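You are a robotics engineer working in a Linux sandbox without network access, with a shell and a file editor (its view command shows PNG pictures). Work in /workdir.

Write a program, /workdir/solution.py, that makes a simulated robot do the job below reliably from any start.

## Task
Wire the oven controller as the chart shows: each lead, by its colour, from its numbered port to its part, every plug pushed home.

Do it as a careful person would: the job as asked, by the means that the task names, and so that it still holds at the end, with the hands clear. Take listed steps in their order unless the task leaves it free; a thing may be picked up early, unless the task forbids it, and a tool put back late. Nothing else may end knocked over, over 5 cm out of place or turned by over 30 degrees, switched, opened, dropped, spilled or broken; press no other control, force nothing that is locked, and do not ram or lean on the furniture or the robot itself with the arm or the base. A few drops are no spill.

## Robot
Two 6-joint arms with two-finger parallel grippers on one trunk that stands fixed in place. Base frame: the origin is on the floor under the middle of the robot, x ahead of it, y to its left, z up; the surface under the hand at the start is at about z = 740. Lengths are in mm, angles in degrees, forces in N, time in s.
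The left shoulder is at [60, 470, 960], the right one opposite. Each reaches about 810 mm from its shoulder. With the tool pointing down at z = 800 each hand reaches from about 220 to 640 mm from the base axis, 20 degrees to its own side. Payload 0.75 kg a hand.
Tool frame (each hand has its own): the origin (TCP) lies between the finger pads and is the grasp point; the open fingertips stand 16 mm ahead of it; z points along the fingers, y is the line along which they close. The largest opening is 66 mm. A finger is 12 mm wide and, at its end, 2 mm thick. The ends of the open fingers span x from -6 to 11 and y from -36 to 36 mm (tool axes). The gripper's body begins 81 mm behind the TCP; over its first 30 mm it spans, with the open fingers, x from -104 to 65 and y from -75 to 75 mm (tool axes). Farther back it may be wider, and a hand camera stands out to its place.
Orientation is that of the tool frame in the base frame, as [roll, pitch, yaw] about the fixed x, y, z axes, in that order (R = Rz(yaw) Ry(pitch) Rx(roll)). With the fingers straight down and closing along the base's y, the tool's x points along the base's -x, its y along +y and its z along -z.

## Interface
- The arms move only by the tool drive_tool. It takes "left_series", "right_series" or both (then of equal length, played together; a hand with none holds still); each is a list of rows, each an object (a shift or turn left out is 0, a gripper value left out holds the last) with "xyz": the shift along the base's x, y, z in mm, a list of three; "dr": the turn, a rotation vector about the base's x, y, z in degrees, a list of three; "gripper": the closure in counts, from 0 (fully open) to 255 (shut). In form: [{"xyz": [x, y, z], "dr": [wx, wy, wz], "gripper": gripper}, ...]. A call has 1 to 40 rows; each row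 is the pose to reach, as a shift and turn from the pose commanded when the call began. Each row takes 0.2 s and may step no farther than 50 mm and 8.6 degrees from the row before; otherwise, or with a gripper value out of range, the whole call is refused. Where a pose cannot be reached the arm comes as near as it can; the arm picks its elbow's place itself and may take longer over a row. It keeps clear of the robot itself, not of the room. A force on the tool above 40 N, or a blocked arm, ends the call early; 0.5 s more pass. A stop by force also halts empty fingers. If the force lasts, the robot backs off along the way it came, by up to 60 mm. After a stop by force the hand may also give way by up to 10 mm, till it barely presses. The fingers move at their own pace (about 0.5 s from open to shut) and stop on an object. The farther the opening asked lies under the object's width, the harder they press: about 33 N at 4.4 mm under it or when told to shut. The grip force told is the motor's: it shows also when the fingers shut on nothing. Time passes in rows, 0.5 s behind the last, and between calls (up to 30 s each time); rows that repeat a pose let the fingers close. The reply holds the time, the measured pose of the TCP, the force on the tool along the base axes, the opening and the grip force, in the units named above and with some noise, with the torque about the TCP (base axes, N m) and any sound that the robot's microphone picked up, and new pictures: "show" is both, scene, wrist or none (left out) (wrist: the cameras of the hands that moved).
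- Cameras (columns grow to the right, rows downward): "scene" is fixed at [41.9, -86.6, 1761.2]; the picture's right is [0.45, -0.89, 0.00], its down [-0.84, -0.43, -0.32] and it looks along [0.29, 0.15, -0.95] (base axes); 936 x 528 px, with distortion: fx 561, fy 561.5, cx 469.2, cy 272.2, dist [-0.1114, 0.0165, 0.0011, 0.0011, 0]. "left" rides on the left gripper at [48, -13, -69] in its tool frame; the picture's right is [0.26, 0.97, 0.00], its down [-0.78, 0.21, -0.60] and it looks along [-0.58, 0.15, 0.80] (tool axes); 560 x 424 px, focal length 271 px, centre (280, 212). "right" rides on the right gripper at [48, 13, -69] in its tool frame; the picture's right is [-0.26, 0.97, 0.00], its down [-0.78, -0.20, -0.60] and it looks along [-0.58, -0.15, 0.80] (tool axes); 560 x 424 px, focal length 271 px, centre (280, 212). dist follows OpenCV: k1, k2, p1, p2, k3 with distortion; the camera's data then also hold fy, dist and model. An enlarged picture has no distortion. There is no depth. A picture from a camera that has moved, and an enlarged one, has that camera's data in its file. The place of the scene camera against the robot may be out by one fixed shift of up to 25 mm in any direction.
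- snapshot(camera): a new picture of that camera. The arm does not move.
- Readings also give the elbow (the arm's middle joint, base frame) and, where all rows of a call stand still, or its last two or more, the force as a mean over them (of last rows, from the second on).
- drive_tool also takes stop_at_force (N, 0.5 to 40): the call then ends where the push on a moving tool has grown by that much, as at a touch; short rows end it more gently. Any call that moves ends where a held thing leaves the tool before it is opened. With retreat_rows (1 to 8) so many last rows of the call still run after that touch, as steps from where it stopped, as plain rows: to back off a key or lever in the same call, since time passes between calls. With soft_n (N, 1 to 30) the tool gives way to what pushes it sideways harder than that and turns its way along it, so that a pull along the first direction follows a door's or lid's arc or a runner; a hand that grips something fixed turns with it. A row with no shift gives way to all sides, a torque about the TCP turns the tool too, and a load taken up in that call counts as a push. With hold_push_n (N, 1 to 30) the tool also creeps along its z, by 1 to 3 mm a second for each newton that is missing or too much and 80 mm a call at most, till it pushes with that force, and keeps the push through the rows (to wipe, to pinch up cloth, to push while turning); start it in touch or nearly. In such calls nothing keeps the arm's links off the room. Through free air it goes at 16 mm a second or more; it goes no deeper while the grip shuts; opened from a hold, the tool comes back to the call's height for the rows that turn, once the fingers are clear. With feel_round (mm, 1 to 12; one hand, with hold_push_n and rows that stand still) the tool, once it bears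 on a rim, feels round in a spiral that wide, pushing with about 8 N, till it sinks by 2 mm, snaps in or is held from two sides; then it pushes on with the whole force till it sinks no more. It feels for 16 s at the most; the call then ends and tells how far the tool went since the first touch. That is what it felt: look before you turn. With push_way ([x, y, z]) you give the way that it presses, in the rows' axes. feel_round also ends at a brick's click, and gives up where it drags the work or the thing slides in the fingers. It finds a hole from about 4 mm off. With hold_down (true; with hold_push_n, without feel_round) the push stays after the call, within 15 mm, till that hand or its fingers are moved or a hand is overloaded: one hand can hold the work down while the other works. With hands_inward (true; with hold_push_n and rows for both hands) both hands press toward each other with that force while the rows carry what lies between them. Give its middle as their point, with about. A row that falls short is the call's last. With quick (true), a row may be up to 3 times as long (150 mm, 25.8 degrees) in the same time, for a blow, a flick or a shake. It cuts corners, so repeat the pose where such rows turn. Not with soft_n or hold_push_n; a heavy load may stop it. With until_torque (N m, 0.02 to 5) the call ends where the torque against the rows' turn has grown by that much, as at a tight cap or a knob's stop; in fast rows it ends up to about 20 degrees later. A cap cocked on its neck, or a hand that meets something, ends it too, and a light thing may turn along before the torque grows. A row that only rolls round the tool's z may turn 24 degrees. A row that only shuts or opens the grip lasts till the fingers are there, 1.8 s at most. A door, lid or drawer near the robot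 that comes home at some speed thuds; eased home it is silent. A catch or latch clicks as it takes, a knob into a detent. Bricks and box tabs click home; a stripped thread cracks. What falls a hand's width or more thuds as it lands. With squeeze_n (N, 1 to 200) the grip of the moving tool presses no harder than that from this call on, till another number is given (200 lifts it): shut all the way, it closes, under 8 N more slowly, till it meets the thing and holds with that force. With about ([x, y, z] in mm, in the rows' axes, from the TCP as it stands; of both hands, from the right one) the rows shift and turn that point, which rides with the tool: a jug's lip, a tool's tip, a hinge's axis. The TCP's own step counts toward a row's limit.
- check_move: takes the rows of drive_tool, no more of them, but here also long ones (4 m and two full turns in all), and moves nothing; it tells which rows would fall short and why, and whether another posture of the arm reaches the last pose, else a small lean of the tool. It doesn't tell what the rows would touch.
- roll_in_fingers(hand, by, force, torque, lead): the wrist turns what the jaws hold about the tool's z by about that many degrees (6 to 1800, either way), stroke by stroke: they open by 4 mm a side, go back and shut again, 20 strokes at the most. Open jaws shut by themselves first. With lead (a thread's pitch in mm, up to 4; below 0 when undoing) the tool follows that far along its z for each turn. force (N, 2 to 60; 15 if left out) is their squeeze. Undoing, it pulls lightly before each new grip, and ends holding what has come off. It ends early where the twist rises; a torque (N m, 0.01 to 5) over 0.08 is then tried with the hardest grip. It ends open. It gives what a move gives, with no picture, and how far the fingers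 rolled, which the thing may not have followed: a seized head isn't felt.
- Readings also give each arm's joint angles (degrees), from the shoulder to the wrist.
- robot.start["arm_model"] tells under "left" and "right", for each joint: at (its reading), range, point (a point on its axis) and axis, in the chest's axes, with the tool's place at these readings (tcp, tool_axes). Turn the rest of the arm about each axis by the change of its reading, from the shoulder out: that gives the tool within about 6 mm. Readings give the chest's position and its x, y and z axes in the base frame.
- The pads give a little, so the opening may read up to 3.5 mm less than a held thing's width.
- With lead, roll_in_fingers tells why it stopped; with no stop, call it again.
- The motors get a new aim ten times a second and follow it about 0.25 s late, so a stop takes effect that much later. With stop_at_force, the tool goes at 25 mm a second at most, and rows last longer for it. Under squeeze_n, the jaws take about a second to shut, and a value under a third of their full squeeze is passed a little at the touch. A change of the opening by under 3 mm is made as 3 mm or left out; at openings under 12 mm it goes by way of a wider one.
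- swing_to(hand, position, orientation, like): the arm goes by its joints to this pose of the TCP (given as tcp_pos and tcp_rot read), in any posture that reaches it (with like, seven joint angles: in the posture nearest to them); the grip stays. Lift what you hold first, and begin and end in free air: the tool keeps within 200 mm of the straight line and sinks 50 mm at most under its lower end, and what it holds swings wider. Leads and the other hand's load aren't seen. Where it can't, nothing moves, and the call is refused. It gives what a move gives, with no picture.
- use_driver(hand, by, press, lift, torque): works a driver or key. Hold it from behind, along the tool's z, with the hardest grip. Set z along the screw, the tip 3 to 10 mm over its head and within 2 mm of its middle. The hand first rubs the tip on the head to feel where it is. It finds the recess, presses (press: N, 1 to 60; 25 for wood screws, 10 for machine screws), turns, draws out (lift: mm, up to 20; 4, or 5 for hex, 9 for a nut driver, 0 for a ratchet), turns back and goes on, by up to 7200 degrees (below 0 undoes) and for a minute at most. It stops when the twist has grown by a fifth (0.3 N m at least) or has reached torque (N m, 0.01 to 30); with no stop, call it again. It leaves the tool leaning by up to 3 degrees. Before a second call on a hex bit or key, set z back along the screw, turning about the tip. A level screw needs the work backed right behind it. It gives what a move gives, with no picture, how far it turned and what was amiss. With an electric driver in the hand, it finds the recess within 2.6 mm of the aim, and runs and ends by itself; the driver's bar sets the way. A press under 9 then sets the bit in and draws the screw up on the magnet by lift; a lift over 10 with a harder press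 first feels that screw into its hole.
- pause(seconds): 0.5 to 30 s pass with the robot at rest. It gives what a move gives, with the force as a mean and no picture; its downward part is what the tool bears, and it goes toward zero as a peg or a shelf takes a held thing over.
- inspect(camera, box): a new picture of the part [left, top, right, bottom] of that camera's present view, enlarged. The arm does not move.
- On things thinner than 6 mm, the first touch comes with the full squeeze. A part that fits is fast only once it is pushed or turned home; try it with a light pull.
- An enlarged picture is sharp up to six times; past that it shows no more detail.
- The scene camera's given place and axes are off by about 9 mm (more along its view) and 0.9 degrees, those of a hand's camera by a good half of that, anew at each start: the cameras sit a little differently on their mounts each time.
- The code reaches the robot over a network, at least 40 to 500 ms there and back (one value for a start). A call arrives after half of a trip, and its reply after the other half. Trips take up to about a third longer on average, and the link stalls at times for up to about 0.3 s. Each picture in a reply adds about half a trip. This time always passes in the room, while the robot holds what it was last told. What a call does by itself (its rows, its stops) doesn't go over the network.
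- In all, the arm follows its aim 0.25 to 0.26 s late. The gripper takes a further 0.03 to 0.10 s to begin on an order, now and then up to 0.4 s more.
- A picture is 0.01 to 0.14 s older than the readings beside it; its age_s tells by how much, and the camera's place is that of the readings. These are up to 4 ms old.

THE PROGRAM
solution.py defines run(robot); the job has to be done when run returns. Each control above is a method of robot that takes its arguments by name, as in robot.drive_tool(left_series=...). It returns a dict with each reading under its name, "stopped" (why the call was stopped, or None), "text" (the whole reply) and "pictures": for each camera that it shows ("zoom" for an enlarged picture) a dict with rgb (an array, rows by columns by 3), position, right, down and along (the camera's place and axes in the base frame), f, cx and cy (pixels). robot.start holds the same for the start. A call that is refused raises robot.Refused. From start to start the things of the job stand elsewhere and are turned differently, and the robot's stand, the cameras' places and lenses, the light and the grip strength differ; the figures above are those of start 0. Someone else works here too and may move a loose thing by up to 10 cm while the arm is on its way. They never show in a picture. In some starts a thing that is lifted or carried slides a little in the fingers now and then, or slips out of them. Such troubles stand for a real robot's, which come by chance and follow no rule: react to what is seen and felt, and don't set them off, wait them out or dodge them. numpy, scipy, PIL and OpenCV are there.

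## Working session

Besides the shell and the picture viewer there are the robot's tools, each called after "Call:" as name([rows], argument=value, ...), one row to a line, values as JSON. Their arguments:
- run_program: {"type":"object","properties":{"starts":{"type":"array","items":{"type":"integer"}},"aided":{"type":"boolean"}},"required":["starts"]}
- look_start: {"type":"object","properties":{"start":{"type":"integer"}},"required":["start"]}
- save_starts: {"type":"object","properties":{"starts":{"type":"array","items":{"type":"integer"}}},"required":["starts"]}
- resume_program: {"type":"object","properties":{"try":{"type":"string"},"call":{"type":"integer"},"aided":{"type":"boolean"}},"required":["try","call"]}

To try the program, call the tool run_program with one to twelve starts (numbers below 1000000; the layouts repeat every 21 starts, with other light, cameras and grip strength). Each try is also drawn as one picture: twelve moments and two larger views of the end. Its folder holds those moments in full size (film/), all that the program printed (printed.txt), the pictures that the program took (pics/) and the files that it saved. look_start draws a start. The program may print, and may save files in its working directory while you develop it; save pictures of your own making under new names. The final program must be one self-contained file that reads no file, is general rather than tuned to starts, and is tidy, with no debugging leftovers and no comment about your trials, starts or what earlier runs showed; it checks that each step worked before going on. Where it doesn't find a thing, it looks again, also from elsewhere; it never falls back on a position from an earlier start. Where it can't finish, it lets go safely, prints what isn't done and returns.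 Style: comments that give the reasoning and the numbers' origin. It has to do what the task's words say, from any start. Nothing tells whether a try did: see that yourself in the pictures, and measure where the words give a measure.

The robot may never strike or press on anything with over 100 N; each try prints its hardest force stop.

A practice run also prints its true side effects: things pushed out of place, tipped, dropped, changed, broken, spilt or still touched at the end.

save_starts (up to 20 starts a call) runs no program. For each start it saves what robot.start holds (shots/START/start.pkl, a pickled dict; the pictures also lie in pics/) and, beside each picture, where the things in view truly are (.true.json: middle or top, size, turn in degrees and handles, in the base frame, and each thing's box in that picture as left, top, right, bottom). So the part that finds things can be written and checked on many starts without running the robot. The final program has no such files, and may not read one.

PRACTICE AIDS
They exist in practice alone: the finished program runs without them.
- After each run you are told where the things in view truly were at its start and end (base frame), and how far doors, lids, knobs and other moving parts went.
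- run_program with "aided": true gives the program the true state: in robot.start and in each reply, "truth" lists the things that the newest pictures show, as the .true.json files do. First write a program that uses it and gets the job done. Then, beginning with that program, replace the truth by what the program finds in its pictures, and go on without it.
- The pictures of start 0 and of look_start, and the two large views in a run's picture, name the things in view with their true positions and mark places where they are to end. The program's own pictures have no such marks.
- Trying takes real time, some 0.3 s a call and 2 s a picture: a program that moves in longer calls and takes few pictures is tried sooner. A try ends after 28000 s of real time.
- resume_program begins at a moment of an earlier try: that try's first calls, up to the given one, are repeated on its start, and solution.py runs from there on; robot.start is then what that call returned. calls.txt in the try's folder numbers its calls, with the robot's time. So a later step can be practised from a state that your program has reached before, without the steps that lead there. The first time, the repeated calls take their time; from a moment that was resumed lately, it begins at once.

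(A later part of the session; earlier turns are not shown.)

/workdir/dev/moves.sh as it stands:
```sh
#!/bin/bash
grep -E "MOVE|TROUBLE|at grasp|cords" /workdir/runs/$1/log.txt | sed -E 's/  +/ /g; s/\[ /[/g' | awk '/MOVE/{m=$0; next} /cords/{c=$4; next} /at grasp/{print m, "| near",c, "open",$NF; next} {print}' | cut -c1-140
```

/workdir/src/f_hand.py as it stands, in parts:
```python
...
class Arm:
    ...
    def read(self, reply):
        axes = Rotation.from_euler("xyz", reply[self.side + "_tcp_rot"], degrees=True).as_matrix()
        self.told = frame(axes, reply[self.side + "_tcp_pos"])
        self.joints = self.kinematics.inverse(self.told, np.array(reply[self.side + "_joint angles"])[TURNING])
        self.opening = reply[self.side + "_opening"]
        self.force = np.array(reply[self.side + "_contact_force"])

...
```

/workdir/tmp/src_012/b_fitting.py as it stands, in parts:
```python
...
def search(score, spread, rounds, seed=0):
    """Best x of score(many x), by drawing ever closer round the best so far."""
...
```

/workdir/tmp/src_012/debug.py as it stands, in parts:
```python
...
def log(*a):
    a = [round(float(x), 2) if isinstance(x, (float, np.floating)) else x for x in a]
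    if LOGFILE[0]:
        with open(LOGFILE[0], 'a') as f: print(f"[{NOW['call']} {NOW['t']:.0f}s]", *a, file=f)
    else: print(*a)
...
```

Call:
run_program(starts=[2,5,6,8,9,10], aided=true)

```text
start 2: the program ran to its end; ended at 1123 s after 956 calls; force stops 8, the hardest at 44 N; side effects: none; picture: runs/014_start2/film.png
truly, at the start (base frame, mm): red lead middle [336.0, 285.0, 743.0]; red plug middle [442.0, 362.0, 747.0], turned -66.0 degrees; red plug middle [463.0, 315.0, 747.0], turned -66.0 degrees; white lead middle [301.0, 149.0, 743.0]; white plug middle [433.0, 143.0, 747.0], turned -104.0 degrees; white plug middle [421.0, 92.0, 747.0], turned -104.0 degrees; blue lead middle [323.0, -70.0, 743.0]; blue plug middle [444.0, -26.0, 747.0], turned -79.0 degrees; blue plug middle [455.0, -76.0, 747.0], turned -84.0 degrees; yellow lead middle [363.0, -197.0, 744.0]; yellow plug middle [495.0, -194.0, 747.0], turned -99.0 degrees; yellow plug middle [487.0, -245.0, 747.0], turned -101.0 degrees; green lead middle [326.0, -288.0, 744.0]; green plug middle [447.0, -333.0, 747.0], turned -120.0 degrees; green plug middle [422.0, -378.0, 747.0], turned -120.0 degrees
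truly, at the end (base frame, mm): red lead middle [432.0, -125.0, 759.0]; red plug middle [540.0, 20.0, 780.0], turned -90.0 degrees; red plug middle [541.0, -280.0, 780.0], turned -90.0 degrees; white lead middle [431.0, -215.0, 757.0]; white plug middle [541.0, -60.0, 780.0], turned -89.0 degrees; white plug middle [540.0, -375.0, 780.0], turned -90.0 degrees; blue lead middle [427.0, -37.0, 756.0]; blue plug middle [540.0, 100.0, 780.0], turned -90.0 degrees; blue plug middle [540.0, -175.0, 780.0], turned -90.0 degrees; yellow lead middle [425.0, 116.0, 757.0]; yellow plug middle [541.0, -20.0, 780.0], turned 90.0 degrees; green lead middle [428.0, 175.0, 760.0]; green plug middle [540.0, 330.0, 780.0], turned -90.0 degrees; green plug middle [541.0, 60.0, 780.0], turned -90.0 degrees
Trying again: the plug in port 5 does not go home
Trying again: the right hand was held back
Trying again: the red plug does not sit well in the fingers
Trying again: the green plug does not sit well in the fingers
10 home

start 5: the program ran to its end; ended at 1193 s after 955 calls; force stops 1, the hardest at 40 N; side effects: none; picture: runs/014_start5/film.png
truly, at the start (base frame, mm): red lead middle [310.0, 274.0, 744.0]; red plug middle [438.0, 301.0, 747.0], turned -89.0 degrees; red plug middle [439.0, 249.0, 747.0], turned -91.0 degrees; white lead middle [328.0, 194.0, 743.0]; white plug middle [460.0, 184.0, 747.0], turned -105.0 degrees; white plug middle [446.0, 134.0, 747.0], turned -105.0 degrees; blue lead middle [320.0, -49.0, 743.0]; blue plug middle [447.0, -20.0, 747.0], turned -89.0 degrees; blue plug middle [448.0, -72.0, 747.0], turned -89.0 degrees; yellow lead middle [265.0, -182.0, 743.0]; yellow plug middle [394.0, -146.0, 747.0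], turned -87.0 degrees; yellow plug middle [396.0, -197.0, 747.0], turned -85.0 degrees; green lead middle [305.0, -227.0, 744.0]; green plug middle [433.0, -247.0, 747.0], turned -107.0 degrees; green plug middle [419.0, -293.0, 747.0], turned -114.0 degrees
truly, at the end (base frame, mm): red lead middle [382.0, -128.0, 757.0]; red plug middle [491.0, -280.0, 780.0], turned -90.0 degrees; white lead middle [418.0, -226.0, 759.0]; white plug middle [485.0, -66.0, 747.0], turned -175.0 degrees; white plug middle [491.0, -375.0, 780.0], turned -90.0 degrees; blue lead middle [378.0, -46.0, 757.0]; blue plug middle [491.0, 100.0, 780.0], turned -90.0 degrees; blue plug middle [491.0, -175.0, 780.0], turned -90.0 degrees; yellow lead middle [434.0, 150.0, 770.0]; yellow plug middle [491.0, 205.0, 780.0], turned -91.0 degrees; yellow plug middle [490.0, -20.0, 780.0], turned -91.0 degrees; green lead middle [412.0, 204.0, 762.0]; green plug middle [491.0, 330.0, 780.0], turned -90.0 degrees; green plug middle [491.0, 60.0, 780.0], turned -90.0 degrees
Trying again: the right hand was held back
Trying again: the right hand was held back
Trying again: the fingers closed to 0.0 mm, not on the blue barrel
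Trying again: the green plug has shifted too far in the fingers
Trying again: neither hand can get at the white plugs
Trying again: neither hand can get at the white plugs
Trying again: neither hand can get at the white plugs
Trying again: neither hand can get at the white plugs
Trying again: neither hand can get at the white plugs
9 home

start 6: the program ran to its end; ended at 1606 s after 1029 calls; force stops 2, the hardest at 40 N; side effects: none; picture: runs/014_start6/film.png
truly, at the start (base frame, mm): red lead middle [337.0, 392.0, 743.0]; red plug middle [428.0, 298.0, 747.0], turned -125.0 degrees; white lead middle [330.0, 144.0, 743.0]; white plug middle [461.0, 161.0, 747.0], turned -94.0 degrees; white plug middle [458.0, 109.0, 747.0], turned -94.0 degrees; blue lead middle [268.0, -43.0, 743.0]; blue plug middle [388.0, 8.0, 747.0], turned -78.0 degrees; blue plug middle [399.0, -43.0, 747.0], turned -79.0 degrees; yellow lead middle [281.0, -162.0, 743.0]; yellow plug middle [412.0, -111.0, 747.0], turned -72.0 degrees; yellow plug middle [407.0, -165.0, 747.0], turned -84.0 degrees; green lead middle [344.0, -306.0, 743.0]; green plug middle [465.0, -354.0, 747.0], turned -123.0 degrees; green plug middle [439.0, -395.0, 747.0], turned -122.0 degrees
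truly, at the end (base frame, mm): red lead middle [384.0, -129.0, 760.0]; red plug middle [491.0, 20.0, 780.0], turned -90.0 degrees; red plug middle [491.0, -280.0, 780.0], turned -90.0 degrees; white lead middle [390.0, -198.0, 761.0]; white plug middle [491.0, -60.0, 780.0], turned -90.0 degrees; white plug middle [490.0, -375.0, 780.0], turned -90.0 degrees; blue lead middle [377.0, -27.0, 757.0]; blue plug middle [490.0, 100.0, 780.0], turned -90.0 degrees; yellow lead middle [356.0, 94.0, 759.0]; yellow plug middle [474.0, 205.0, 779.0], turned -90.0 degrees; yellow plug middle [491.0, -20.0, 780.0], turned -90.0 degrees; green lead middle [299.0, -40.0, 747.0]; green plug middle [316.0, 75.0, 750.0], turned -89.0 degrees; green plug middle [237.0, -116.0, 747.0], turned 7.0 degrees
Trying again: the left hand was held back
Trying again: the red plug has shifted too far in the fingers
Trying again: the right hand was held back
Trying again: the right hand was held back
Trying again: the right hand was held back
Trying again: a green plug is nowhere to be seen
Trying again: a green plug is nowhere to be seen
Trying again: a green plug is nowhere to be seen
Trying again: a green plug is nowhere to be seen
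8 home

start 8: the program ran to its end; ended at 1157 s after 812 calls; force stops 2, the hardest at 46 N; side effects: none; picture: runs/014_start8/film.png
truly, at the start (base frame, mm): red lead middle [282.0, 313.0, 742.0]; red plug middle [412.0, 324.0, 747.0], turned -97.0 degrees; red plug middle [406.0, 273.0, 747.0], turned -97.0 degrees; white lead middle [366.0, 175.0, 743.0]; white plug middle [493.0, 137.0, 747.0], turned -118.0 degrees; white plug middle [468.0, 91.0, 747.0], turned -118.0 degrees; blue lead middle [337.0, -44.0, 743.0]; blue plug middle [449.0, 24.0, 747.0], turned -70.0 degrees; blue plug middle [466.0, -25.0, 747.0], turned -70.0 degrees; yellow lead middle [360.0, -188.0, 743.0]; yellow plug middle [486.0, -147.0, 747.0], turned -83.0 degrees; yellow plug middle [493.0, -197.0, 747.0], turned -88.0 degrees; green lead middle [379.0, -246.0, 744.0]; green plug middle [509.0, -251.0, 747.0], turned -103.0 degrees; green plug middle [497.0, -302.0, 747.0], turned -102.0 degrees
truly, at the end (base frame, mm): red lead middle [435.0, -113.0, 758.0]; red plug middle [540.0, 20.0, 780.0], turned -90.0 degrees; red plug middle [541.0, -280.0, 780.0], turned -90.0 degrees; white lead middle [442.0, -194.0, 759.0]; white plug middle [540.0, -60.0, 780.0], turned -90.0 degrees; white plug middle [541.0, -375.0, 780.0], turned -90.0 degrees; blue lead middle [438.0, -15.0, 760.0]; blue plug middle [541.0, 100.0, 780.0], turned -90.0 degrees; blue plug middle [540.0, -175.0, 780.0], turned -90.0 degrees; yellow lead middle [458.0, 48.0, 770.0]; yellow plug middle [540.0, 205.0, 780.0], turned 90.0 degrees; yellow plug middle [540.0, -20.0, 780.0], turned -90.0 degrees; green lead middle [443.0, 141.0, 762.0]; green plug middle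 [435.0, -95.0, 754.0], turned 10.0 degrees; green plug middle [541.0, 330.0, 780.0], turned -91.0 degrees
Trying again: the right hand was held back
Trying again: the fingers closed to 0.0 mm, not on the green barrel
Trying again: the right hand was held back
Trying again: the right hand was held back
Trying again: the fingers closed to 0.0 mm, not on the green barrel
Trying again: neither hand can get at the green plugs
Trying again: neither hand can get at the green plugs
Trying again: neither hand can get at the green plugs
Trying again: neither hand can get at the green plugs
9 home

start 9: the program ran to its end; ended at 1350 s after 956 calls; force stops 0; side effects: none; picture: runs/014_start9/film.png
truly, at the start (base frame, mm): red lead middle [359.0, 435.0, 743.0]; red plug middle [488.0, 455.0, 747.0], turned -93.0 degrees; red plug middle [486.0, 403.0, 747.0], turned -93.0 degrees; white lead middle [305.0, 213.0, 744.0]; white plug middle [437.0, 208.0, 747.0], turned -103.0 degrees; white plug middle [426.0, 159.0, 747.0], turned -104.0 degrees; blue lead middle [369.0, 109.0, 743.0]; blue plug middle [497.0, 83.0, 747.0], turned -113.0 degrees; blue plug middle [476.0, 35.0, 747.0], turned -113.0 degrees; yellow lead middle [338.0, -47.0, 743.0]; yellow plug middle [466.0, -83.0, 747.0], turned -117.0 degrees; yellow plug middle [442.0, -129.0, 747.0], turned -117.0 degrees; green lead middle [325.0, -187.0, 743.0]; green plug middle [455.0, -190.0, 747.0], turned -103.0 degrees; green plug middle [443.0, -241.0, 747.0], turned -103.0 degrees
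truly, at the end (base frame, mm): red lead middle [465.0, 13.0, 775.0]; red plug middle [541.0, 120.0, 780.0], turned -90.0 degrees; red plug middle [540.0, -180.0, 780.0], turned -90.0 degrees; white lead middle [435.0, -104.0, 759.0]; white plug middle [540.0, 40.0, 780.0], turned -90.0 degrees; white plug middle [540.0, -275.0, 780.0], turned -90.0 degrees; blue lead middle [429.0, 49.0, 758.0]; blue plug middle [541.0, 200.0, 780.0], turned -90.0 degrees; blue plug middle [541.0, -75.0, 780.0], turned -90.0 degrees; yellow lead middle [437.0, 158.0, 760.0]; yellow plug middle [540.0, 305.0, 780.0], turned -90.0 degrees; yellow plug middle [541.0, 80.0, 780.0], turned -90.0 degrees; green lead middle [464.0, 247.0, 774.0]; green plug middle [540.0, 160.0, 780.0], turned 90.0 degrees; green plug middle [541.0, 430.0, 780.0], turned 91.0 degrees
Trying again: a white plug is nowhere to be seen
Trying again: a white plug is nowhere to be seen
Trying again: a white plug is nowhere to be seen
Trying again: the left hand was held back
Trying again: the left hand was held back
Trying again: the left hand was held back
Trying again: neither hand can get at the white plugs
Trying again: neither hand can get at the white plugs
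Trying again: neither hand can get at the white plugs
9 home

start 10: the program ran to its end; ended at 1052 s after 820 calls; force stops 1, the hardest at 40 N; side effects: none; picture: runs/014_start10/film.png
truly, at the start (base frame, mm): red lead middle [352.0, 430.0, 743.0]; red plug middle [482.0, 425.0, 747.0], turned -104.0 degrees; red plug middle [470.0, 375.0, 747.0], turned -104.0 degrees; white lead middle [350.0, 281.0, 743.0]; white plug middle [480.0, 258.0, 747.0], turned -111.0 degrees; white plug middle [461.0, 210.0, 747.0], turned -111.0 degrees; blue lead middle [362.0, 21.0, 743.0]; blue plug middle [469.0, 97.0, 747.0], turned -66.0 degrees; blue plug middle [490.0, 49.0, 747.0], turned -66.0 degrees; yellow lead middle [303.0, -169.0, 743.0]; yellow plug middle [393.0, -72.0, 747.0], turned -54.0 degrees; yellow plug middle [423.0, -114.0, 747.0], turned -54.0 degrees; green lead middle [295.0, -321.0, 743.0]; green plug middle [394.0, -236.0, 747.0], turned -61.0 degrees; green plug middle [419.0, -281.0, 747.0], turned -61.0 degrees; wiring chart middle [754.0, 27.0, 873.0], turned -89.0 degrees
truly, at the end (base frame, mm): red lead middle [432.0, -86.0, 756.0]; red plug middle [541.0, 70.0, 780.0], turned -90.0 degrees; red plug middle [541.0, -230.0, 780.0], turned -90.0 degrees; white lead middle [488.0, -115.0, 781.0]; white plug middle [541.0, -10.0, 780.0], turned 90.0 degrees; white plug middle [530.0, -324.0, 780.0], turned -91.0 degrees; blue lead middle [428.0, 12.0, 755.0]; blue plug middle [541.0, 150.0, 780.0], turned -90.0 degrees; blue plug middle [540.0, -125.0, 780.0], turned -90.0 degrees; yellow lead middle [471.0, 107.0, 788.0]; yellow plug middle [540.0, 255.0, 780.0], turned -90.0 degrees; yellow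 plug middle [540.0, 30.0, 780.0], turned -90.0 degrees; green lead middle [494.0, 180.0, 782.0]; green plug middle [541.0, 380.0, 780.0], turned -89.0 degrees; green plug middle [541.0, 110.0, 780.0], turned -89.0 degrees
Trying again: the right hand was held back
Trying again: the right hand was held back
Trying again: neither hand can get at the white plugs
Trying again: neither hand can get at the white plugs
Trying again: neither hand can get at the white plugs
Trying again: neither hand can get at the white plugs
Trying again: neither hand can get at the white plugs
Trying again: neither hand can get at the white plugs
Trying again: neither hand can get at the white plugs
9 home
```

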